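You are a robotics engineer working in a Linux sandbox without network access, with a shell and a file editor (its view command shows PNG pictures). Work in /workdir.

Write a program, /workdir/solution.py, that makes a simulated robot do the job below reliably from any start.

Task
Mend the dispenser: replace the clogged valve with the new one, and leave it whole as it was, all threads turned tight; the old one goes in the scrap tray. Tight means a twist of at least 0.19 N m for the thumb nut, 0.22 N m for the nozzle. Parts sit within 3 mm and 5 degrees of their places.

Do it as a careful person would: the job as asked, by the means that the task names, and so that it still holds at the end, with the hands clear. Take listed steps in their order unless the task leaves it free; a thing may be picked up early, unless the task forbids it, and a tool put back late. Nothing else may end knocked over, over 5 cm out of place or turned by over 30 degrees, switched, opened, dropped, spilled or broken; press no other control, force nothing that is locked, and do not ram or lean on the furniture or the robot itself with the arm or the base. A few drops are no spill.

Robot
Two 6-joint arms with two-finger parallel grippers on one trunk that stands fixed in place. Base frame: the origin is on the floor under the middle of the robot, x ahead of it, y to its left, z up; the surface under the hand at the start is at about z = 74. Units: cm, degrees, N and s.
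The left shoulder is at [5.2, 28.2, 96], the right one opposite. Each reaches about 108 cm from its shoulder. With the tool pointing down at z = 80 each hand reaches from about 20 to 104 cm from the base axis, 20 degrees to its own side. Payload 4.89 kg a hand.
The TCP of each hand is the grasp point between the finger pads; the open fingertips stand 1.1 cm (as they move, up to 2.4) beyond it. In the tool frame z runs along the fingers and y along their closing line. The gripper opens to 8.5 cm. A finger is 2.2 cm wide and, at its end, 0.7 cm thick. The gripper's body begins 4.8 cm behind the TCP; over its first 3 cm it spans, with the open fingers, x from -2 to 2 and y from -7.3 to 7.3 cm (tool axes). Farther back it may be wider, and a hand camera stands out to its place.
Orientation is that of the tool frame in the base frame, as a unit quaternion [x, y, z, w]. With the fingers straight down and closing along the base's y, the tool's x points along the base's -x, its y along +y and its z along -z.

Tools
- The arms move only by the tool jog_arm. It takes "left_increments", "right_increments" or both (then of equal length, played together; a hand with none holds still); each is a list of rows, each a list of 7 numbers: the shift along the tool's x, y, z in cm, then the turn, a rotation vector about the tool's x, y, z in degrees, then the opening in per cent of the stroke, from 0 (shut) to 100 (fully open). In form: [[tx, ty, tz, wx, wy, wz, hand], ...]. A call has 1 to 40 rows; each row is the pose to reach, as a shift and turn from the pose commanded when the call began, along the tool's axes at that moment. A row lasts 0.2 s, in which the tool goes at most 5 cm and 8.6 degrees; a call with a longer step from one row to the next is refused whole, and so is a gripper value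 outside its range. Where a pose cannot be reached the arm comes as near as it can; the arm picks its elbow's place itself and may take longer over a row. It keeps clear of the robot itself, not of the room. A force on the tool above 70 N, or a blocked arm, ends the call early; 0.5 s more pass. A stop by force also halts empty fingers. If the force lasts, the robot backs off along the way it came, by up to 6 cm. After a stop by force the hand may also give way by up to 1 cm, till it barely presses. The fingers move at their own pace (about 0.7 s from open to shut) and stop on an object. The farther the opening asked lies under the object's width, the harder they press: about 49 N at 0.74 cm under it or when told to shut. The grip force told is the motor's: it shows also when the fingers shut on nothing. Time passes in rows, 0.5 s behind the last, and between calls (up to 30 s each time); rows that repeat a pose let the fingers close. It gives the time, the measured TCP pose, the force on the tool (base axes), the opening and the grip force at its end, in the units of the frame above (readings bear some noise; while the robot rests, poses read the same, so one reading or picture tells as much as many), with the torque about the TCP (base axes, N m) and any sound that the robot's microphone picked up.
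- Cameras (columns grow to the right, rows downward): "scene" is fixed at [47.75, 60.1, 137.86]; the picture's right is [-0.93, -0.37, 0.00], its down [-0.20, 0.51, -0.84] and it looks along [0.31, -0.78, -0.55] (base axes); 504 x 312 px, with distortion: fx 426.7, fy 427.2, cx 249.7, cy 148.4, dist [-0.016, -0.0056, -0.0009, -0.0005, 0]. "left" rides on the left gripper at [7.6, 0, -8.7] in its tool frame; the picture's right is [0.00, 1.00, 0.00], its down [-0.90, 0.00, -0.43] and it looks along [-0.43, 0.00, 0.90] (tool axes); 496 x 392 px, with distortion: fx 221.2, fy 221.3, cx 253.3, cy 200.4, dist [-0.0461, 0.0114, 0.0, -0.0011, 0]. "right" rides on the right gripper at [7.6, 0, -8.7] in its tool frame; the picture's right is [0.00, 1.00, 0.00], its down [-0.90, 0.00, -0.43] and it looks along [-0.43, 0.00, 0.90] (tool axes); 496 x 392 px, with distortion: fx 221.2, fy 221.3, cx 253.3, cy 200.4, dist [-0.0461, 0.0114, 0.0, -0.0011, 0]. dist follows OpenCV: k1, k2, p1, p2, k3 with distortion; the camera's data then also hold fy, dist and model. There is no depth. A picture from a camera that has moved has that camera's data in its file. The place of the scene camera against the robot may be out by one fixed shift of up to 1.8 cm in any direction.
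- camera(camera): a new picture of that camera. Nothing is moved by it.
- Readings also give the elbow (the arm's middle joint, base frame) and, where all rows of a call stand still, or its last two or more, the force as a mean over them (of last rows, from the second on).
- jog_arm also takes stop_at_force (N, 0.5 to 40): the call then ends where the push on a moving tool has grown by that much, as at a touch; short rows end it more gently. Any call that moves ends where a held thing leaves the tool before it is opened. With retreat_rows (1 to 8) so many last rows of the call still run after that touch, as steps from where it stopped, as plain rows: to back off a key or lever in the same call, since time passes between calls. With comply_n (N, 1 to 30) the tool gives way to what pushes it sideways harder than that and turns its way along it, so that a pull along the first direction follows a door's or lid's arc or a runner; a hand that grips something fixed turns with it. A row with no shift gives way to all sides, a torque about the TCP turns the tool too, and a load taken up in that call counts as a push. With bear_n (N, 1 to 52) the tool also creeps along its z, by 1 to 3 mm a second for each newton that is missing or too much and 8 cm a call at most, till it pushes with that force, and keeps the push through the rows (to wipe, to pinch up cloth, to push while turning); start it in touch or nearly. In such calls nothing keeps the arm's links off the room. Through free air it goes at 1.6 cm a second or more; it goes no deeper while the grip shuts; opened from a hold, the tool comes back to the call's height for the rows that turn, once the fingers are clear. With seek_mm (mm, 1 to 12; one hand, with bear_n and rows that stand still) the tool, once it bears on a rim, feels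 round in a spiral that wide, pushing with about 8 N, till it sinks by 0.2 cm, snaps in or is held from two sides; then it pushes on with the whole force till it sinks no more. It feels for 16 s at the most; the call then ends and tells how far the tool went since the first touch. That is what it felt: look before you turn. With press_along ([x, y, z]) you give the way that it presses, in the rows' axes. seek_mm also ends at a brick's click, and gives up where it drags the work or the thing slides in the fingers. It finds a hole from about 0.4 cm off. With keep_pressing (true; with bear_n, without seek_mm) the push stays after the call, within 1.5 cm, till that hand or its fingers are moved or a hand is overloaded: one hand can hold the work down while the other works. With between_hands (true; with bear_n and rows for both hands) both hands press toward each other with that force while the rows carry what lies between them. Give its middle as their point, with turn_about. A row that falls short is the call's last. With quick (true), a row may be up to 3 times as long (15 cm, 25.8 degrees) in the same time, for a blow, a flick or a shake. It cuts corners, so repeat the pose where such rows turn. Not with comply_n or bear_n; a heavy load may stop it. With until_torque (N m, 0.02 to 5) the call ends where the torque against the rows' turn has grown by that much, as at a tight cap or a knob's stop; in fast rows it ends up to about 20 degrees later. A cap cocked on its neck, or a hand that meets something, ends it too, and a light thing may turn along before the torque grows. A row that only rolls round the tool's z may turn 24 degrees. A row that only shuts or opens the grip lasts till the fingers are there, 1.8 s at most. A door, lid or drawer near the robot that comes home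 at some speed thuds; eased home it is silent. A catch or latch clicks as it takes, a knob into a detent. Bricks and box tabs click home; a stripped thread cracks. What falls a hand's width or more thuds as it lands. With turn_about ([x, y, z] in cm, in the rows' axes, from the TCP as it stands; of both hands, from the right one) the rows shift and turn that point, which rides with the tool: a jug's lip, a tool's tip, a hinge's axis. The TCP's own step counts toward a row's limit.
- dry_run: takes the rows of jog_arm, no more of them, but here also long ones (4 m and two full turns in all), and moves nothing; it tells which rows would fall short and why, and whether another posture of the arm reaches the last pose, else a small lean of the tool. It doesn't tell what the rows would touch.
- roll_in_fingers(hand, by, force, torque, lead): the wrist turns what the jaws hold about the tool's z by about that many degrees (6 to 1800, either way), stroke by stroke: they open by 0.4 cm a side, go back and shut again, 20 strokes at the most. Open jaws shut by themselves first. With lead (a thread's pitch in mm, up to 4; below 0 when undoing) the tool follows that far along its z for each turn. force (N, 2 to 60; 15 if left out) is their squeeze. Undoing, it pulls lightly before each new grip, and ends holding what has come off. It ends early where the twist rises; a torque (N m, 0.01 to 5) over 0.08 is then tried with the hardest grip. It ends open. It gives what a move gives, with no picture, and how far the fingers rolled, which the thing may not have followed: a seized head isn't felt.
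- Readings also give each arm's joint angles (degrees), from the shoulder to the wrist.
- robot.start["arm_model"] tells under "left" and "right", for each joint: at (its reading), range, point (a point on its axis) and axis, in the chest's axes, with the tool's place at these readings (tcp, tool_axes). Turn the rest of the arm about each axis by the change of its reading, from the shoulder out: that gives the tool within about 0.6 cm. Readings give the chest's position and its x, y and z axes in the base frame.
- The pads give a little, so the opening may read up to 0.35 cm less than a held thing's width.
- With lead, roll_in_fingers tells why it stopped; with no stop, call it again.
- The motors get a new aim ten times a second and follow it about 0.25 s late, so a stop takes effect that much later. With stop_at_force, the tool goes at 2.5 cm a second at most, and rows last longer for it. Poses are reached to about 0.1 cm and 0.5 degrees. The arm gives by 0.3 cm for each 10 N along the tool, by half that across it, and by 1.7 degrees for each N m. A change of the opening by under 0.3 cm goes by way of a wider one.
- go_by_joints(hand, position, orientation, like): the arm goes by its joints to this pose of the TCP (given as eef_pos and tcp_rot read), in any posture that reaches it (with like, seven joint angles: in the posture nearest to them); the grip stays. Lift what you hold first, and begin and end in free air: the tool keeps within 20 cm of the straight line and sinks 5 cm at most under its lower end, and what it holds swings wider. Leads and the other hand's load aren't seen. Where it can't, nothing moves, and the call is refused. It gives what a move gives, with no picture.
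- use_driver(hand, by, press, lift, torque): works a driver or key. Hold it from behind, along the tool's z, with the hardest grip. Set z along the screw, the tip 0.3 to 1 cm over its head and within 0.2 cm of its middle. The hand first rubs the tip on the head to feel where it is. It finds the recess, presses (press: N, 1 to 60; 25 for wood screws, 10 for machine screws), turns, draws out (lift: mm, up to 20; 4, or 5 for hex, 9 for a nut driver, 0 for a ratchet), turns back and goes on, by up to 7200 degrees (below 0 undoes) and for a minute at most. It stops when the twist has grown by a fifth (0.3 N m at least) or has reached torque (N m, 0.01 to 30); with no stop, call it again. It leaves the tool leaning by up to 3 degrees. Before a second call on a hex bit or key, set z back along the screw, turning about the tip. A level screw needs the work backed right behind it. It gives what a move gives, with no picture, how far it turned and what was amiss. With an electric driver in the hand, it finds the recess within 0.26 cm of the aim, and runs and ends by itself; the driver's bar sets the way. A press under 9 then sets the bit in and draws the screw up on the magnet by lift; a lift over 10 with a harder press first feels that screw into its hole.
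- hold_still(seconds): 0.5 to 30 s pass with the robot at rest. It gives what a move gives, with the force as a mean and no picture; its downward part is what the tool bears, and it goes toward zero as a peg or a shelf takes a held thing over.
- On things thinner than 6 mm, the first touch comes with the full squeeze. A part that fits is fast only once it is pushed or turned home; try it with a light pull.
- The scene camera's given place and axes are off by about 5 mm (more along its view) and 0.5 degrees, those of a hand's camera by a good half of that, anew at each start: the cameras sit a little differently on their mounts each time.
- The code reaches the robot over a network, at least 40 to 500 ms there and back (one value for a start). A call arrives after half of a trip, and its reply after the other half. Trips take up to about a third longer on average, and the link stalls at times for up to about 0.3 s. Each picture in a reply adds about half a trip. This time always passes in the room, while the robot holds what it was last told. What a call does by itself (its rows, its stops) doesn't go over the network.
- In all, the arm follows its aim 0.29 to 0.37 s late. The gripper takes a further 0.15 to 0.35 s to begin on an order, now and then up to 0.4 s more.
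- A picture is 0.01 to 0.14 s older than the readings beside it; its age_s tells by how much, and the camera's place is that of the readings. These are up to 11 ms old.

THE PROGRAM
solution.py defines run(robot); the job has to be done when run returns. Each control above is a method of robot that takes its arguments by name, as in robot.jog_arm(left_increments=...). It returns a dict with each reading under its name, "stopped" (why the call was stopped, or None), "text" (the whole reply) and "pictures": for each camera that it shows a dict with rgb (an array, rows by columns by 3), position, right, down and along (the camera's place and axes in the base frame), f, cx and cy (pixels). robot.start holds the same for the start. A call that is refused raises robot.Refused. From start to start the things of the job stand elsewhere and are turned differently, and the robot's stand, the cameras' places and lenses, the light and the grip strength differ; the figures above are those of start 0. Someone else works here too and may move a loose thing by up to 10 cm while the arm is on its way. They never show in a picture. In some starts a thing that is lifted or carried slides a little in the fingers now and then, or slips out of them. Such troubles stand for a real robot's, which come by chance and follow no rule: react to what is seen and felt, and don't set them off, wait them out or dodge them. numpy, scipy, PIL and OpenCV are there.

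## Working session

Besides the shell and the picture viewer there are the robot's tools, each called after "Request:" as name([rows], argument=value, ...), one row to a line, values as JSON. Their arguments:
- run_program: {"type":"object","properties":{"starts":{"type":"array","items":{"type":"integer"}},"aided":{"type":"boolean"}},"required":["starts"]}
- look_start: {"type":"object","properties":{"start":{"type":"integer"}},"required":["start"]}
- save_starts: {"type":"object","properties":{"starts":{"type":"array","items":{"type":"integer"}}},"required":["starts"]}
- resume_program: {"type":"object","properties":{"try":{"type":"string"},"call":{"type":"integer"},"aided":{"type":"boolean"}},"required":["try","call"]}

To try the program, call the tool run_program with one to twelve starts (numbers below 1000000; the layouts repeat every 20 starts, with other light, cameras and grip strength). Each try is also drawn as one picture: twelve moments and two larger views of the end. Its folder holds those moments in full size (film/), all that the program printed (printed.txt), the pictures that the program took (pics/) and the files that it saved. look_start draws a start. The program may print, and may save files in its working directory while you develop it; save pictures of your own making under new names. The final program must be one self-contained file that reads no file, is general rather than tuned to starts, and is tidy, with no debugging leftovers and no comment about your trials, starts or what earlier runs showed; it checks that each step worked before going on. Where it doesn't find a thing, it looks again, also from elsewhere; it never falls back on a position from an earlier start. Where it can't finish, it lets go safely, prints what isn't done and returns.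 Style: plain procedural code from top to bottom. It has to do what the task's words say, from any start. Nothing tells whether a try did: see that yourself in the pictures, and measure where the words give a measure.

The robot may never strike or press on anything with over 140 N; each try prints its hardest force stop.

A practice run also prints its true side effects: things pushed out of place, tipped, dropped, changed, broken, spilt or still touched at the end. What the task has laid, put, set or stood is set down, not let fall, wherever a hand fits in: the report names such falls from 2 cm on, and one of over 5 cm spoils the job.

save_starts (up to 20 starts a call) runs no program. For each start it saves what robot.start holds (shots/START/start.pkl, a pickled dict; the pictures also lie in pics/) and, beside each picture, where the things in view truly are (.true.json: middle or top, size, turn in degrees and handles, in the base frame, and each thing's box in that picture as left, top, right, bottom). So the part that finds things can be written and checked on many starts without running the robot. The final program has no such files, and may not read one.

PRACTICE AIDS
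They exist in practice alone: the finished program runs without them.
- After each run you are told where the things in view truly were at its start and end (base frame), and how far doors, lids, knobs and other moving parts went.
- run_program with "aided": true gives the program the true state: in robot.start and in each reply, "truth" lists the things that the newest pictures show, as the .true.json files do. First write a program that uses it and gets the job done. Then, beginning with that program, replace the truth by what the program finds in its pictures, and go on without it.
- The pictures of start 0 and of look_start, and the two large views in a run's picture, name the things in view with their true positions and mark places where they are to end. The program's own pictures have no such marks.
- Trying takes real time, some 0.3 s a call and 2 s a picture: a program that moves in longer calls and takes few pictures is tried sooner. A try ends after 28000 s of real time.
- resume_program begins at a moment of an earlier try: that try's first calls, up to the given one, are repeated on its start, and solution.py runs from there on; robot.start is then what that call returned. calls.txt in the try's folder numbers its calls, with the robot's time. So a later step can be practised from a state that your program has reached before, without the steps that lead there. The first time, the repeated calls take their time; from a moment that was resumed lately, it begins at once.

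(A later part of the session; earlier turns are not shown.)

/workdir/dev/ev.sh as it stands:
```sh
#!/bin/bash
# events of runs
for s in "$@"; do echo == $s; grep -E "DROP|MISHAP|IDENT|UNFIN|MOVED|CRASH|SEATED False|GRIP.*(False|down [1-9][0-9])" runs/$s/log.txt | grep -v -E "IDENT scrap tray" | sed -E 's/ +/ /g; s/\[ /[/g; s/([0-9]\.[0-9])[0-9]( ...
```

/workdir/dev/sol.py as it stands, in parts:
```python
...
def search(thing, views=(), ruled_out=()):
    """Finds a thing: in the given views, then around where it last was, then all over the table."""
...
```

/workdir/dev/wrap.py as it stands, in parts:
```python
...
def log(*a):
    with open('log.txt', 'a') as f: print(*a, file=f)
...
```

```bash
cd /workdir; dev/ev.sh 020_start101 020_start102 020_start104 020_start105 020_start107 020_start110 020_start111 | grep -v -E "\] 0\.[0-3][0-9] \||^ slip|IDENT new valve.*76.0 " | cut -c1-105
```

```text
== 020_start101
 DROP nozzle [70.2 4.42 89.81]
 IDENT nozzle [73.0 5.04 85.5 90.2 0. ] 1.16 | [73.0, 5.0, 85.6] y-168.0 t0
 DROP thumb nut [68.2 1.8 86.04]
 IDENT thumb nut [54.7 0.29 74.7 -50.0 180. ] 1.10 | [54.7, 0.3, 74.7] y62.0 t180
 GRIP thumb nut [54.2 0.02 76.7 30.6 -20. ] open 4.2 down 70 True
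 GRIP thumb nut [54.1 -0.0 76.7 30.6 -20. ] open 4.2 down 70 True
 IDENT thumb nut [54.4 3.0 74.7 -173.6 180. ] 1.09 | [54.4, 3.1, 74.7] y68.0 t180
 GRIP thumb nut [53.9 2.8 76.7 32.9 -20. ] open 4.2 down 70 True
 GRIP thumb nut [53.9 2.79 76.7 32.9 -20. ] open 4.2 down 70 True
 IDENT thumb nut [69.2 19.7 74.7 416.6 0.06] 1.27 | [69.3, 19.8, 74.7] y77.0 t0
 DROP clogged valve [73.3 7.89 92.15]
 IDENT clogged valve [72.2 8.8 80.6 326.7 99.2] 0.86 | [72.2, 8.8, 80.6] y-116.0 t82
 GRIP clogged valve [72.2 8.91 82. -123.2 -5. ] open 5.8 down -5 False
 GRIP clogged valve [72.2 8.91 82. -122.8 -5. ] open 5.8 down -5 False
 IDENT clogged valve [85.4 -6.6 75.5 -112.4 90. ] 0.95 | [85.5, -6.6, 75.5] y-23.0 t90
 DROP clamp plate [72.3 5.57 89.49]
 IDENT clamp plate [62.9 7.57 74.3 99.7 0. ] 1.36 | [63.0, 7.6, 74.4] y-80.0 t180
 MISHAP the fingers did not close on it
 IDENT clamp plate [60.8 12.2 74.3 98.8 0. ] 1.30 | [60.9, 12.3, 74.4] y-81.0 t180
 MISHAP it is not where it was
 IDENT thumb nut [52.8 13.8 75.2 -106.5 90. ] 1.16 | [52.9, 13.8, 75.3] y163.0 t90
 GRIP thumb nut [52.5 12.9 76.7 73.4 -20. ] open 4.2 down 70 True
 GRIP thumb nut [52.6 12.9 76.7 72.2 -20. ] open 4.2 down 70 True
 DROP thumb nut [72.0 24.0 77.95]
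 IDENT thumb nut [71.7 24.7 74.7 -165.0 0. ] 1.44 | [71.7, 24.8, 74.7] y137.0 t0
 DROP diffuser [72.4 3.7 89.85]
 IDENT diffuser [71.7 1.8 83.3 -49.6 0. ] 0.87 | [71.8, 1.8, 83.3] y-94.0 t0
 MISHAP it is not where it was
 IDENT nozzle [61.0 -4.5 76.8 -51.5 0. ] 1.22 | [61.0, -4.5, 76.9] y-157.0 t0
== 020_start102
 DROP nozzle [67.6 24.4 81.42]
 IDENT nozzle [80.8 24.2 75.7 126.4 104. ] 1.02 | [80.9, 24.3, 75.8] y138.0 t104
 GRIP nozzle [81.5 23.3 77.4 -53.6 -20. ] open 5.6 down 70 True
 GRIP nozzle [81.6 23.3 77.4 -54.2 -20. ] open 5.6 down 70 True
 DROP nozzle [57.2 30.2 79.88]
 IDENT nozzle [59.6 24.6 75.7 -116.4 104. ] 1.04 | [59.7, 24.7, 75.8] y-31.0 t105
 GRIP nozzle [60.1 25.6 77.4 63.5 -20. ] open 5.6 down 70 True
 GRIP nozzle [60.2 25.7 77.4 66.7 -20. ] open 5.6 down 70 True
 IDENT nozzle [51.3 29.4 76.8 71.1 0. ] 1.04 | [51.2, 29.5, 76.9] y19.0 t0
 DROP diffuser [68.0 10.1 89.86]
 IDENT diffuser [67.9 9.91 83.4 89.7 0. ] 0.55 | [68.0, 9.9, 83.3] y-89.0 t0
 IDENT diffuser [71.9 7.93 75.7 179.9 90. ] -0.00 | [68.0, 9.9, 83.3] y-89.0 t0
 IDENT diffuser [91.0 -15.3 79.1 81.8 90. ] 0.49 | None
 DROP thumb nut [67.8 16.5 87.25]
 IDENT thumb nut [68.0 16.3 83.7 89.7 0. ] 1.18 | [68.0, 16.4, 83.7] y79.0 t0
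 DROP thumb nut [61.6 2.47 83.97]
 IDENT thumb nut [52. 2.7 74.7 -92.2 180. ] 0.93 | [52.0, 2.8, 74.7] y-150.0 t180
 GRIP thumb nut [52.2 2.28 76.7 118.6 -20. ] open 4.2 down 70 True
 GRIP thumb nut [52.3 2.3 76.7 118.6 -20. ] open 4.2 down 70 True
 DROP thumb nut [51.2 6.93 78.91]
 IDENT thumb nut [51.3 5.99 74.7 98.1 0. ] 1.21 | [51.4, 6.0, 74.7] y-169.0 t0
 IDENT clogged valve [62.4 -7.9 76.5 2.15 0. ] 1.10 | [62.5, -7.9, 76.5] y-23.0 t0
 MISHAP it is not where it was
 IDENT new valve [75.0 32.0 75.0 53.2 90. ] 1.04 | [75.0, 32.0, 75.1] y-37.0 t90
 GRIP new valve [76.0 33.4 76.7 -126.7 -20. ] open 3.8 down 70 True
 GRIP new valve [76.0 33.3 76.7 -127.2 -20. ] open 3.8 down 70 True
 GRIP new valve [76.9 29.4 76.7 -15.3 -20. ] open 3.8 down 70 True
 GRIP new valve [76.9 29.4 76.7 -15.8 -20. ] open 3.8 down 70 True
== 020_start104
 DROP diffuser [72.9 9.96 89.77]
 IDENT diffuser [73.0 9.97 83.3 90.3 0. ] 0.70 | [73.0, 10.0, 83.3] y-107.0 t0
 DROP clogged valve [73.0 13.3 83.85]
 IDENT clogged valve [72.9 13.1 79.4 90.3 0. ] 0.97 | [73.0, 13.2, 79.5] y-90.0 t0
 DROP clogged valve [73.1 -8.5 84.56]
 IDENT clogged valve [73.2 -8.5 76.4 -84.3 0. ] 1.33 | [73.2, -8.5, 76.5] y-30.0 t0
== 020_start105
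 DROP thumb nut [68.6 9.99 79.27]
 IDENT thumb nut [70.2 8.96 74.7 122.5 0. ] 1.35 | [70.3, 9.0, 74.7] y-20.0 t0
 DROP clamp plate [78.0 9.98 86.22]
 IDENT clamp plate [78.0 10.0 81.9 89.6 0. ] 0.99 | [78.0, 10.0, 82.0] y-90.0 t0
 DROP clamp plate [77.9 10.0 88.44]
 IDENT clamp plate [77.9 10. 81.9 90.2 0. ] 0.99 | [78.0, 10.0, 82.0] y-90.0 t0
 IDENT clogged valve [85.1 -9.6 76.4 -175.6 0. ] 1.13 | [85.2, -9.7, 76.5] y-26.0 t0
 DROP thumb nut [76.2 21.7 85.31]
 IDENT thumb nut [74.5 26.4 74.7 -121.5 0. ] 1.47 | [74.6, 26.4, 74.7] y75.0 t0
 DROP thumb nut [76.3 21.2 85.7 ]
 IDENT thumb nut [75.4 25.0 74.7 176.7 0. ] 1.47 | [75.4, 25.0, 74.7] y38.0 t0
 DROP diffuser [77.6 8.79 89.82]
 IDENT diffuser [69.1 3.76 74.9 178.6 180. ] 0.90 | [69.1, 3.7, 74.9] y-76.0 t180
 GRIP diffuser [68.7 3.76 77.2 -0.1 -15. ] open 4.4 down 70 True
 GRIP diffuser [68.0 3.39 77.2 -0.1 -15. ] open 4.4 down 70 True
 IDENT diffuser [69.1 3.46 74.9 53.1 180. ] 1.00 | [69.2, 3.4, 74.9] y-76.0 t180
 GRIP diffuser [68.8 3.4 77.2 1.6 -15. ] open 4.4 down 70 True
 GRIP diffuser [68.3 3.33 76.6 1.6 0. ] open 4.4 down 0 False
 IDENT diffuser [73.0 -8.0 74.9 -139.6 180. ] 1.33 | None
 GRIP diffuser [72.8 -8.5 76.6 67.1 -20. ] open 4.4 down 70 True
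 GRIP diffuser [72.8 -8.5 76.6 67.1 -20. ] open 4.4 down 70 True
 IDENT diffuser [72.4 28.0 75.4 269.6 90. ] 1.00 | [72.5, 28.1, 75.4] y0.0 t90
 GRIP diffuser [72.4 27.7 76.8 89.6 -20. ] open 4.4 down 70 True
 GRIP diffuser [72.4 27.7 76.8 90.5 -20. ] open 4.4 down 70 True
 IDENT diffuser [81.7 26.9 75. -46.5 0. ] 0.98 | [81.7, 27.0, 74.9] y74.0 t0
== 020_start107
 DROP diffuser [67.9 0.05 88.73]
 IDENT diffuser [68.0 0. 83.4 90.0 0. ] 0.62 | [68.0, 0.0, 83.3] y-86.0 t0
 IDENT diffuser [70.5 0.02 80.1 1.6 117.2] 0.40 | [68.0, 0.0, 83.3] y-86.0 t0
 IDENT diffuser [90.4 -13.0 79.1 62.4 90. ] 0.56 | None
 DROP thumb nut [68.1 6.37 87.38]
 IDENT thumb nut [68.0 6.4 83.7 90.0 0. ] 1.38 | [68.0, 6.4, 83.7] y72.0 t0
 DROP thumb nut [67.8 -6.3 87.22]
 IDENT thumb nut [68.0 -6.3 83.7 90.0 0. ] 1.36 | [68.0, -6.4, 83.7] y69.0 t0
 DROP thumb nut [67.9 -6.3 87.27]
 IDENT thumb nut [68. -6.4 83.7 90.0 0. ] 1.32 | [68.0, -6.4, 83.7] y42.0 t0
 IDENT clogged valve [72.7 -23.7 76.4 -86.5 0. ] 1.23 | [72.7, -23.7, 76.5] y-38.0 t0
 DROP new valve [67.8 4.04 90.02]
 IDENT new valve [61.6 5.35 75.0 -67.6 90. ] 1.06 | [61.5, 5.3, 75.1] y-158.0 t90
 GRIP new valve [61.2 5.22 76.7 -157.6 15. ] open 5.8 down 15 False
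 GRIP new valve [61.2 5.15 76.7 -157.7 15. ] open 5.8 down 15 False
 IDENT new valve [64.1 19.6 75.0 292. 90. ] 1.15 | [64.0, 19.6, 75.1] y-158.0 t90
 GRIP new valve [64.7 18.1 76.6 112. -15. ] open 2.9 down 70 True
 GRIP new valve [64.6 18.1 76.7 112.5 -20. ] open 2.9 down 70 True
 MISHAP the fingers met something
 IDENT new valve [64.1 19.6 75.0 292.2 90. ] 1.14 | [64.0, 19.6, 75.1] y-158.0 t90
 GRIP new valve [64.7 18.1 76.6 112.2 -15. ] open 2.9 down 70 True
 GRIP new valve [64.6 18.1 76.7 112.7 -20. ] open 2.9 down 70 True
 DROP new valve [58.7 16.2 83.44]
 MISHAP the fingers did not close on it
 IDENT thumb nut [56.4 -7.9 74.7 -126.2 0. ] 1.40 | [56.5, -8.0, 74.7] y72.0 t0
== 020_start110
 DROP thumb nut [78.9 1.19 89.68]
 IDENT thumb nut [78.0 -1.4 83.7 89.8 0. ] 1.36 | [78.0, -1.4, 83.7] y62.0 t0
 IDENT clogged valve [85.7 -15.0 76.4 -108.2 0. ] 1.23 | [85.7, -15.1, 76.5] y-27.0 t0
 DROP new valve [77.7 8.87 89.95]
 IDENT new valve [70.9 7.11 75.1 187.9 90. ] 1.05 | [71.0, 7.1, 75.1] y-84.0 t90
 GRIP new valve [69.2 6.87 76.7 7.99 -20. ] open 3.8 down 70 True
 GRIP new valve [69.2 6.92 76.7 6.39 -20. ] open 3.8 down 70 True
 DROP new valve [69.1 7.2 78.1 ]
 IDENT new valve [70.8 8.5 75.1 184.0 90. ] 1.03 | [70.9, 8.5, 75.1] y94.0 t90
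 GRIP new valve [69.1 8.37 76.7 4.09 -20. ] open 3.8 down 70 True
 GRIP new valve [69.2 8.38 76.7 3.63 -20. ] open 3.8 down 70 True
== 020_start111
 DROP nozzle [62.9 -0.0 88. ]
 IDENT nozzle [63.0 -0.0 85.6 90.1 0. ] 1.09 | [63.0, 0.0, 85.6] y-176.0 t0
 DROP nozzle [62.9 0.1 89.84]
 IDENT nozzle [63.0 -0.0 85.6 90.1 0. ] 1.14 | [63.0, 0.0, 85.6] y180.0 t0
 DROP diffuser [62.8 2.22 89.61]
 IDENT diffuser [85.2 -16.4 78.8 80.9 90. ] 0.58 | None
 IDENT diffuser [67.1 -0.2 75.6 178.6 90. ] -0.02 | [63.0, 0.0, 83.3] y-92.0 t0
 IDENT diffuser [62.9 -0.0 83.4 90.1 0. ] 0.70 | [63.0, 0.0, 83.3] y-92.0 t0
 IDENT clogged valve [64.1 -20.9 76.4 115.3 0. ] 1.37 | [64.1, -20.9, 76.5] y-39.0 t0
 DROP thumb nut [59.4 -4.8 86.63]
 IDENT thumb nut [58.3 20.9 74.7 250.2 0.28] 1.40 | [58.3, 21.0, 74.7] y73.0 t0
 MISHAP it is not where it was
 IDENT thumb nut [56.7 -3.2 74.7 135.7 0. ] 1.35 | [56.8, -3.2, 74.7] y69.0 t0
 DROP diffuser [53.6 -18.9 77.37]
 IDENT diffuser [53.6 -18.9 74.9 -20. 0. ] 1.10 | [53.6, -18.9, 74.9] y-92.0 t0
```

```bash
cd /workdir; cat > dev/st.py <<'EOF'
import sys,re,glob,collections,numpy as np
S=collections.defaultdict(list)
for f in sorted(glob.glob('runs/%s*/log.txt'%sys.argv[1])):
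    L=open(f).read().split('\n')
    for i,l in enumerate(L):
        m=re.match(r'   SEATED (\w+) (.*) dz (\S+) (\S+) \|',l)
        if m: S['seated '+m[2]].append(float(m[4])); S['dz '+m[2]].append(float(m[3]))
        m=re.match(r'   CONFIRM (\w+) (.*?) \[.*?\] (\S+) \|',l)
        if m: S['confirm %s %s'%(m[1],m[2])].append(float(m[3]))
        m=re.match(r'\d+ (start_thread<fit|turn<start_thread<fit|turn<unscrew<pick) .* T (\S+)',l)
        if m: S['T '+m[1]].append(abs(float(m[2])))
        m=re.match(r'\d+ comes_free<start_thread<fit .* F \[.*, (\S+)\] T',l)
        if m: S['pull'].append(float(m[1]))
        if l.startswith('   TIGHT'):
            m=re.search(r' T (\S+) .*row (\d+)',L[i-1]); S['tightT '+l.split()[1]].append(float(m[1])); S['tightrow '+l.split()[1]].append(float(m[2]))
for k in sorted(S): v=np.sort(S[k]); print('%-30s n=%3d'%(k,len(v)),v[:3],np.median(v).round(2),v[-3:])
EOF
python3 dev/st.py 020
```

```text
T start_thread<fit             n= 84 [0. 0. 0.] 0.04 [0.82 0.85 0.87]
T turn<start_thread<fit        n= 28 [0. 0. 0.] 0.03 [0.05 0.06 0.06]
T turn<unscrew<pick            n=178 [0. 0. 0.] 0.02 [0.07 0.08 0.09]
confirm False diffuser         n=  1 [0.18] 0.18 [0.18]
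confirm False new valve        n=  1 [0.09] 0.09 [0.09]
confirm False nozzle           n=  1 [0.12] 0.12 [0.12]
confirm False thumb nut        n=  2 [0.12 0.12] 0.12 [0.12 0.12]
confirm True clamp plate       n= 28 [1.22 1.47 1.47] 1.84 [2.06 2.07 2.07]
confirm True clogged valve     n=  1 [1.17] 1.17 [1.17]
confirm True diffuser          n= 27 [0.77 0.78 0.79] 1.08 [1.2  1.27 1.39]
confirm True new valve         n= 20 [0.98 1.03 1.11] 1.29 [1.44 1.46 1.46]
confirm True nozzle            n= 18 [0.86 1.   1.01] 1.21 [1.33 1.36 1.37]
confirm True scrap tray        n= 32 [0.9  0.95 0.97] 1.04 [1.17 1.18 1.18]
confirm True thumb nut         n= 56 [0.88 0.99 1.08] 1.38 [1.53 1.54 1.54]
dz clamp plate                 n= 10 [-0.07 -0.05 -0.04] 0.04 [0.08 0.09 0.09]
dz diffuser                    n=  8 [-0.03 -0.01 -0.  ] 0.02 [0.04 0.05 0.2 ]
dz new valve                   n= 10 [-0.17 -0.13 -0.13] -0.12 [-0.1  -0.1  -0.03]
dz nozzle                      n=  8 [0.03 0.05 0.06] 0.06 [0.07 0.1  0.15]
dz thumb nut                   n= 19 [-0.09 -0.06 -0.06] -0.04 [0.01 0.03 0.04]
pull                           n= 28 [-9.7 -9.2 -8.7] -5.05 [-1.7 -1.1 -0.8]
seated clamp plate             n= 10 [0.57 0.58 0.61] 0.64 [0.68 0.73 0.77]
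seated diffuser                n=  8 [0.49 0.58 0.6 ] 0.63 [0.66 0.66 0.71]
seated new valve               n= 10 [0.78 0.82 0.88] 0.91 [0.98 0.99 1.04]
seated nozzle                  n=  8 [1.08 1.19 1.2 ] 1.2 [1.29 1.32 1.35]
seated thumb nut               n= 19 [1.19 1.19 1.23] 1.42 [1.55 1.57 1.62]
tightT nozzle                  n=  8 [-0.48 -0.39 -0.39] -0.24 [-0.22 -0.12  0.04]
tightT thumb                   n= 19 [-0.23 -0.22 -0.19] -0.14 [-0.09 -0.09 -0.03]
tightrow nozzle                n=  8 [3. 3. 4.] 5.5 [8. 8. 9.]
tightrow thumb                 n= 19 [ 7. 10. 10.] 12.0 [18. 21. 22.]
```

```bash
cd /workdir; grep -h -E "SEATED.*new valve" runs/020*/log.txt | sed 's/.*|//' | tr '\n' ' '; echo; grep -E -B1 -A2 " start_thread<fit .* T -?0\.[3-9]" runs/020*/log.txt | grep -v "^--" | sed -E 's/ +/ /g; s/\[ /[/g; s/runs.020_start//; s/.log.txt//; s/STOP row ([0-9]+).*(INHAND)/S\1 \2/' | cut -c1-150 | head -40; grep -c -E " start_thread<fit .* T -?0\.[3-9]" runs/020*/log.txt | tr '\n' ' ' | sed 's/runs.020_start//g; s/.log.txt//g'; grep -l -i -E "sound|crack|click|thud" runs/020*/log.txt | wc -l;  grep -h -i -o -E "\['[^]]*(sound|crack|click|thud)[^]]*\]" runs/020*/log.txt | sed -E 's/[0-9.]+//g' | sort | uniq -c
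```

```text
 new valve [73.0, 3.2, 79.5] y-20.0 t0  new valve [73.0, 8.3, 79.5] y-159.0 t0  new valve [68.0, 13.3, 79.5] y-167.0 t0  new valve [73.0, 3.2, 79.5] y-50.0 t0  new valve [73.0, 13.2, 79.5] y-61.0 t0  new valve [78.0, 13.2, 79.5] y4.0 t0  new valve [67.9, 3.3, 79.5] y-102.0 t0  new valve [68.0, 3.2, 79.5] y-78.0 t0  new valve [77.9, 8.2, 79.5] y61.0 t0  new valve [62.9, 3.3, 79.5] y-121.0 t0 
101-410 feel<fit 1104.0 [72.98 4.97 85.39] y75 l-0 j7 94 F [0.5, 0.5, 0.1] T 0.01 g 3.96 S18 INHAND [-0.03 -0.01 0.05] t0
101:411 start_thread<fit 1105.4 [73. 5.01 85.41] y-213 l0 j7 166 F [1.1, 0.4, -0.2] T -0.51 g 4.0 INHAND [0.01 0.01 0.07] t0
101:412 start_thread<fit 1106.2 [73.01 5.01 85.41] y-213 l0 j7 166 F [-0.1, 0.8, 2.4] T -0.53 g 4.0 INHAND [-0. 0.01 0.07] t0
101-413 turn<start_thread<fit 1109.9 [73.03 5.03 85.24] y-184 l0 j7 -165 F [1.4, 1.5, 2.4] T 0.0 g 4.0 INHAND [-0.03 0.03 -0. ] t0
101-414 start_thread<fit 1110.7 [73.03 5.03 85.24] y-184 l0 j7 -165 F [0.4, -2.4, 2.2] T -0.04 g 4.0 INHAND [-0.03 0.03 0. ] t0
103-186 feel<fit 549.6 [72.99 -6.39 85.92] y-0 l0 j7 26 F [0.2, -0.2, 0.5] T -0.02 g 2.63 S10 INHAND [-0.01 -0.01 0.08] t0
103:187 start_thread<fit 551.8 [72.99 -6.36 85.9 ] y-221 l0 j7 165 F [-0.1, 0.1, -0.3] T -0.54 g 2.57 INHAND [0.03 0.02 0.06] t0
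103:188 start_thread<fit 552.8 [72.98 -6.36 85.9 ] y-220 l0 j7 166 F [-1.1, 1.0, 2.4] T -0.45 g 2.57 INHAND [0.04 0.01 0.06] t0
103-189 turn<start_thread<fit 556.6 [73. -6.37 85.8 ] y-192 l0 j7 -165 F [0.6, 0.0, 2.2] T 0.04 g 2.57 INHAND [0.01 0.03 -0.04] t0
103-190 start_thread<fit 557.6 [73. -6.37 85.8 ] y-192 l0 j7 -165 F [0.6, -0.5, 3.1] T 0.03 g 2.57 INHAND [0.01 0.03 -0.04] t0
104-301 feel<fit 932.8 [73.02 9.99 85.39] y0 l0 j7 15 F [-0.3, 0.0, 1.5] T -0.02 g 3.97 S18 INHAND [0.02 0.01 0.05] t0
104:302 start_thread<fit 935.7 [73.04 9.97 85.41] y-209 l0 j7 166 F [1.0, 0.0, 0.2] T -0.72 g 3.97 INHAND [-0.05 -0.01 0.07] t0
104:303 start_thread<fit 936.8 [73.04 9.97 85.42] y-209 l0 j7 166 F [-1.0, -0.1, 2.6] T -0.76 g 3.97 INHAND [-0.05 -0.01 0.08] t0
104-304 turn<start_thread<fit 940.7 [73. 9.99 85.25] y-180 l0 j7 -165 F [-1.0, -1.8, 2.8] T 0.02 g 3.97 INHAND [0. -0.01 0.01] t0
104-305 start_thread<fit 941.8 [73. 9.99 85.25] y-180 l0 j7 -165 F [-1.7, 0.3, 2.8] T 0.04 g 3.97 INHAND [0. -0.01 0.01] t0
105-232 feel<fit 687.4 [77.99 3.62 85.7 ] y15 l0 j7 33 F [0.3, -0.3, 0.4] T 0.0 g 2.59 S11 INHAND [-0.01 -0.03 0.06] t0
105:233 start_thread<fit 689.5 [77.98 3.65 85.7 ] y-213 l0 j7 166 F [-0.1, 0.4, 0.5] T -0.35 g 2.51 INHAND [0.04 0.04 0.06] t0
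105:234 start_thread<fit 690.6 [77.98 3.65 85.7 ] y-212 l0 j7 166 F [0.4, 0.4, 2.1] T -0.35 g 2.51 INHAND [0.04 0.04 0.06] t0
105-235 turn<start_thread<fit 694.7 [77.97 3.63 85.59] y-184 l0 j7 -165 F [-0.1, 0.4, 2.5] T 0.02 g 2.51 INHAND [0.02 0.03 -0.05] t0
105-236 start_thread<fit 695.8 [77.97 3.63 85.59] y-184 l0 j7 -165 F [0.1, 0.4, 3.0] T 0.02 g 2.51 INHAND [0.02 0.02 -0.05] t0
105-408 feel<fit 1208.0 [78.04 10.02 85.39] y0 l0 j7 14 F [-0.3, 0.4, 0.5] T -0.01 g 3.95 S18 INHAND [0.04 -0.02 0.05] t0
105:409 start_thread<fit 1210.5 [78.05 9.99 85.4 ] y-208 l-0 j7 166 F [0.3, 0.5, -0.9] T -0.32 g 3.95 INHAND [-0.05 0.01 0.06] t0
105-410 start_thread<fit 1211.6 [78.05 9.99 85.4 ] y-208 l-0 j7 166 F [-0.1, -0.9, 1.6] T -0.26 g 3.95 INHAND [-0.05 0.01 0.06] t0
105-411 turn<start_thread<fit 1215.5 [78.06 10.02 85.24] y-180 l0 j7 -166 F [-2.1, 1.1, 2.7] T 0.04 g 3.92 INHAND [-0.06 0.02 -0. ] t0
109-260 feel<fit 774.5 [68.03 -6.37 85.7 ] y29 l0 j7 57 F [-1.1, 0.5, -0.1] T 0.01 g 2.6 S10 INHAND [0.04 -0.01 0.06] t0
109:261 start_thread<fit 776.4 [68. -6.42 85.75] y-223 l-0 j7 166 F [0.0, 0.2, -2.4] T -0.47 g 2.56 INHAND [-0.01 -0.01 0.11] t0
109:262 start_thread<fit 777.5 [68. -6.42 85.75] y-222 l-0 j7 166 F [-2.1, -1.1, 1.4] T -0.35 g 2.56 INHAND [-0.01 -0.01 0.11] t0
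109-263 turn<start_thread<fit 781.4 [68.01 -6.41 85.65] y-194 l-0 j7 -166 F [-3.3, 2.5, 4.5] T 0.0 g 2.56 INHAND [-0.01 -0. 0.01] t0
109-264 start_thread<fit 782.5 [68.01 -6.41 85.65] y-194 l-0 j7 -166 F [-3.9, 2.5, 4.2] T 0.03 g 2.56 INHAND [-0.01 0. 0.01] t0
110-250 feel<fit 702.8 [78.02 -1.4 85.66] y0 l0 j7 22 F [0.0, -0.3, 0.9] T 0.01 g 2.63 S10 INHAND [0.01 -0. 0.02] t0
110:251 start_thread<fit 704.9 [77.98 -1.4 85.52] y-217 l0 j7 165 F [-0.7, -0.3, -2.6] T -0.5 g 2.59 INHAND [0.01 -0.02 -0.12] t0
110:252 start_thread<fit 705.9 [77.98 -1.4 85.52] y-217 l0 j7 165 F [0.4, -0.7, -2.3] T -0.48 g 2.59 INHAND [0.01 -0.02 -0.12] t0
110-253 turn<start_thread<fit 709.7 [78. -1.41 85.44] y-188 l-0 j7 -166 F [0.7, -0.4, -0.2] T 0.05 g 2.52 INHAND [0. -0.01 -0.2 ] t0
110-254 start_thread<fit 710.7 [78. -1.41 85.44] y-188 l-0 j7 -166 F [0.2, -0.4, -0.2] T 0.0 g 2.52 INHAND [0. -0.01 -0.2 ] t0
110-321 feel<fit 943.5 [78.05 5.01 85.33] y0 l0 j7 18 F [-0.4, 0.3, 0.3] T -0.01 g 3.94 S18 INHAND [0.05 -0.01 -0.01] t0
110:322 start_thread<fit 945.7 [78.1 4.96 85.33] y-213 l0 j7 165 F [-1.6, -1.4, -0.2] T -0.85 g 3.94 INHAND [-0.11 0.02 -0.01] t0
110:323 start_thread<fit 946.7 [78.1 4.96 85.33] y-213 l0 j7 165 F [-0.4, -0.4, 2.8] T -0.82 g 3.94 INHAND [-0.11 0.02 -0.01] t0
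110-324 turn<start_thread<fit 950.5 [78.07 5.01 85.16] y-183 l0 j7 -166 F [0.2, -1.5, 1.9] T 0.06 g 3.94 INHAND [-0.07 0.01 -0.08] t0
110-325 start_thread<fit 951.5 [78.08 5.01 85.16] y-183 l0 j7 -166 F [0.1, -1.9, 1.7] T -0.03 g 3.88 INHAND [-0.08 0.01 -0.08] t0
111-360 feel<fit 1008.1 [63.12 -0.03 85.27] y0 l0 j7 26 F [0.5, 0.4, 0.4] T 0.03 g 4.01 S18 INHAND [0.12 0.03 -0.07] t0
100:0 101:2 102:0 103:2 104:2 105:3 106:0 107:0 108:0 109:2 110:4 111:2 8
      8 ['heard: thud']
      1 ['heard: thud, thud']
      2 ['heard: thud, thud, thud']
```

```bash
cd /workdir; for f in runs/01[4-9]*/log.txt runs/020*/log.txt; do grep -H -E "left the tool" $f; done | sed -E 's/ +/ /g; s/\[ /[/g; s/runs.//; s/.log.txt//; s/F \[[^]]*\]//; s/: the held thing left the tool[^I]*/ /' | cut -c1-150; grep -B12 -A3 "IDENT diffuser \[ *69.1[0-9]* *3.4" runs/020_start105/log.txt | grep -v -E "PIC|peer" | sed -E 's/ +/ /g; s/\[ /[/g' | cut -c1-170; grep -A7 "GRIP diffuser \[ *68.0" runs/020_start105/log.txt | sed -E 's/ +/ /g; s/\[ /[/g' | cut -c1-170
```

```text
014_start0:238 lift 507.8 [59.03 7.08 92.86] y0 e [0.02 -0.01 0. ]  Tz 0.0 g 0.0 39.6 stopped in row 8 (left hand) INHAND thumb nut [-1.41 -0.42 17.56
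014_start10:126 lift 340.0 [77.99 -1.43 92.94] y144 e [-0.01 -0.01 0. ]  Tz 0.0 g 0.0 32.2 stopped in row 5 (left hand) INHAND thumb nut [0.01 -0.02 9
014_start12:213 lift 474.7 [45. -26.86 92.88] y-89 e [-0.01 0.12 0. ]  Tz -0.03 g 1.02 1.8 stopped in row 8 (left hand) INHAND clamp plate [0. -0.87 1
014_start2:125 lift 338.3 [68.04 3.6 87.55] y145 e [0.03 -0.01 0. ]  Tz 0.04 g 0.02 33.0 stopped in row 4 (left hand) INHAND thumb nut [-0.03 0.02 3.8
014_start2:209 lift 495.0 [73.67 30.1 92.21] y0 e [-0.03 -0.1 0. ]  Tz 0.03 g 0.01 31.8 stopped in row 8 (left hand) INHAND new valve [-0.23 0.17 16.1
014_start8:126 lift 346.1 [67.94 3.49 92.96] y145 e [-0.05 -0.11 0. ]  Tz -0.02 g 0.03 32.7 stopped in row 5 (left hand) INHAND thumb nut [-15.17 2.78
014_start8:288 lift 672.6 [68.12 16.48 89.95] y0 e [0.12 0.06 0. ]  Tz -0.02 g 0.0 32.5 stopped in row 5 (left hand) INHAND thumb nut [0.15 -0.11 6.85
014_start8:346 lift 757.2 [68.28 16.63 90.1 ] y0 e [0.27 0.22 0. ]  Tz 0.0 g 0.0 34.5 stopped in row 5 (left hand) INHAND thumb nut [0.35 -0.12 6.9 ] 
014_start9:147 move 404.9 [61.13 -14.49 93.22] y-90 e [0.09 -0.04 0.21]  Tz -0.01 g 1.64 2.1 stopped in row 9 (left hand) INHAND clamp plate [1.14 1.5
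019_start17:134 travel<lower_and_release<set_aside 356.9 [55.58 20.96 80.65] y-53 l49 j7 -24  g 0.0 STOP row 28  INHAND [-4.59 1.45 1.42] t90
019_start9:174 travel<fit 553.0 [65.52 -8.97 87.63] y0 l-0 j7 31  g 0.03 STOP row 11  INHAND [4.42 1.98 10.99] t180
019_start9:433 travel<fit 1444.5 [67.94 -6.3 87.97] y11 l-0 j7 39  g 0.0 STOP row 5  INHAND [-0.03 -0.1 2.93] t0
020_start100:273 travel<fit 727.1 [67.98 -2.39 88.84] y-90 l-0 j7 -65  T 0.0 g 0.02 STOP row 12  INHAND [-3.68 -7.97 12.56] t180
020_start101:152 travel<lower_and_release<set_aside 439.5 [55.4 6.33 78.13] y56 l15 j7 72  T 0.0 g 0.0 STOP row 12  INHAND [2.07 -0.98 2.14] t180
020_start102:387 travel<lower_and_release<set_aside 1067.7 [78.44 28.01 79.29] y18 l15 j7 16  T -0.01 g 0.0 STOP row 26  INHAND [-0.49 0.88 1.8 ] t90
020_start103:308 travel<lower_and_release<set_aside 945.5 [72.95 -6.42 87.64] y33 l0 j7 60  T -0.03 g 0.0 STOP row 5  INHAND [-0.06 -0.06 2.6 ] t0
020_start103:323 travel<lower_and_release<set_aside 976.4 [72.62 -6.54 87.97] y33 l-20 j7 64  T 0.0 g 0.03 STOP row 5  INHAND [1.25 -0.08 3.16] t0
020_start103:338 travel<lower_and_release<set_aside 1007.2 [72.51 -6.57 88.15] y33 l-19 j7 64  T 0.08 g 0.0 STOP row 5  INHAND [1.18 -0.14 3.35] t0
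020_start103:353 travel<fit 1038.1 [73.05 -6.24 88.16] y33 l-0 j7 60  T -0.01 g 0.0 STOP row 5  INHAND [0.15 -0.11 3.12] t0
020_start103:368 travel<fit 1068.0 [73.01 -6.19 87.97] y33 l-0 j7 60  T -0.01 g 0.04 STOP row 5  INHAND [0.13 -0.17 2.93] t0
020_start105:334 travel<lower_and_release<set_aside 1009.0 [68.03 3.43 83.99] y0 l-15 j7 23  T -0.01 g 0.0 STOP row 8  INHAND [0.93 -0.07 6.71] t180
020_start109:288 travel<fit 883.1 [67.81 6.45 87.82] y-0 l-0 j7 19  T 0.01 g 0.02 STOP row 17  INHAND [-0.24 -12.83 2.83] t0
334 travel<lower_and_release<set_aside 1009.0 [68.03 3.43 83.99] y0 l-15 j7 23 F [0.1, 0.0, 0.1] T -0.01 g 0.0 STOP row 8 : the held thing left the tool; the com INHAND [
 MISHAP it slipped out of the fingers
335 1011.3 [68.04 3.39 83.96] y0 l-15 j7 23 F [-0.1, 0.5, 0.0] T 0.02 g 0.0 
 LIKELY diffuser 1.61[69 3 75 53 180] 0.72[64 4 81 65 180] 0.66[68 4 81 -121 0]
 IDENT diffuser [69.19 3.46 74.96 53.19 180. ] 1.00 | diffuser [69.2, 3.4, 74.9] y-76.0 t180
 GRIP diffuser [68.8 3.45 77.29 1.6 -15. ] open 4.4 down 70 True
344 travel<pick 1034.0 [68.79 3.51 84.31] y2 l-15 j7 24 F [-0.6, -0.1, -0.3] T 0.03 g 8.51 
 GRIP diffuser [68.04 3.39 77.29 -0.13 -15. ] open 4.4 down 70 True
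331 travel<pick 1000.2 [67.98 3.37 83.37] y-0 l-15 j7 22 F [-0.9, 0.6, 0.2] T 0.04 g 4.41 
332 feel<pick 1003.9 [68.06 3.39 77.3 ] y-0 l-15 j7 22 F [0.0, -0.2, -0.2] T -0.01 g 4.41 
333 set_fingers<pick 1005.8 [68.04 3.38 77.28] y0 l-15 j7 23 F [-1.4, 0.6, -0.3] T 0.01 g 2.75 
334 travel<lower_and_release<set_aside 1009.0 [68.03 3.43 83.99] y0 l-15 j7 23 F [0.1, 0.0, 0.1] T -0.01 g 0.0 STOP row 8 : the held thing left the tool; the com INHAND [
 MISHAP it slipped out of the fingers
335 1011.3 [68.04 3.39 83.96] y0 l-15 j7 23 F [-0.1, 0.5, 0.0] T 0.02 g 0.0 
336 travel<peer<search 1014.3 [68. 3.34 96.95] y-22 l-0 j7 -0 F [-0.2, 0.2, 0.7] T 0.01 g 8.51 
```

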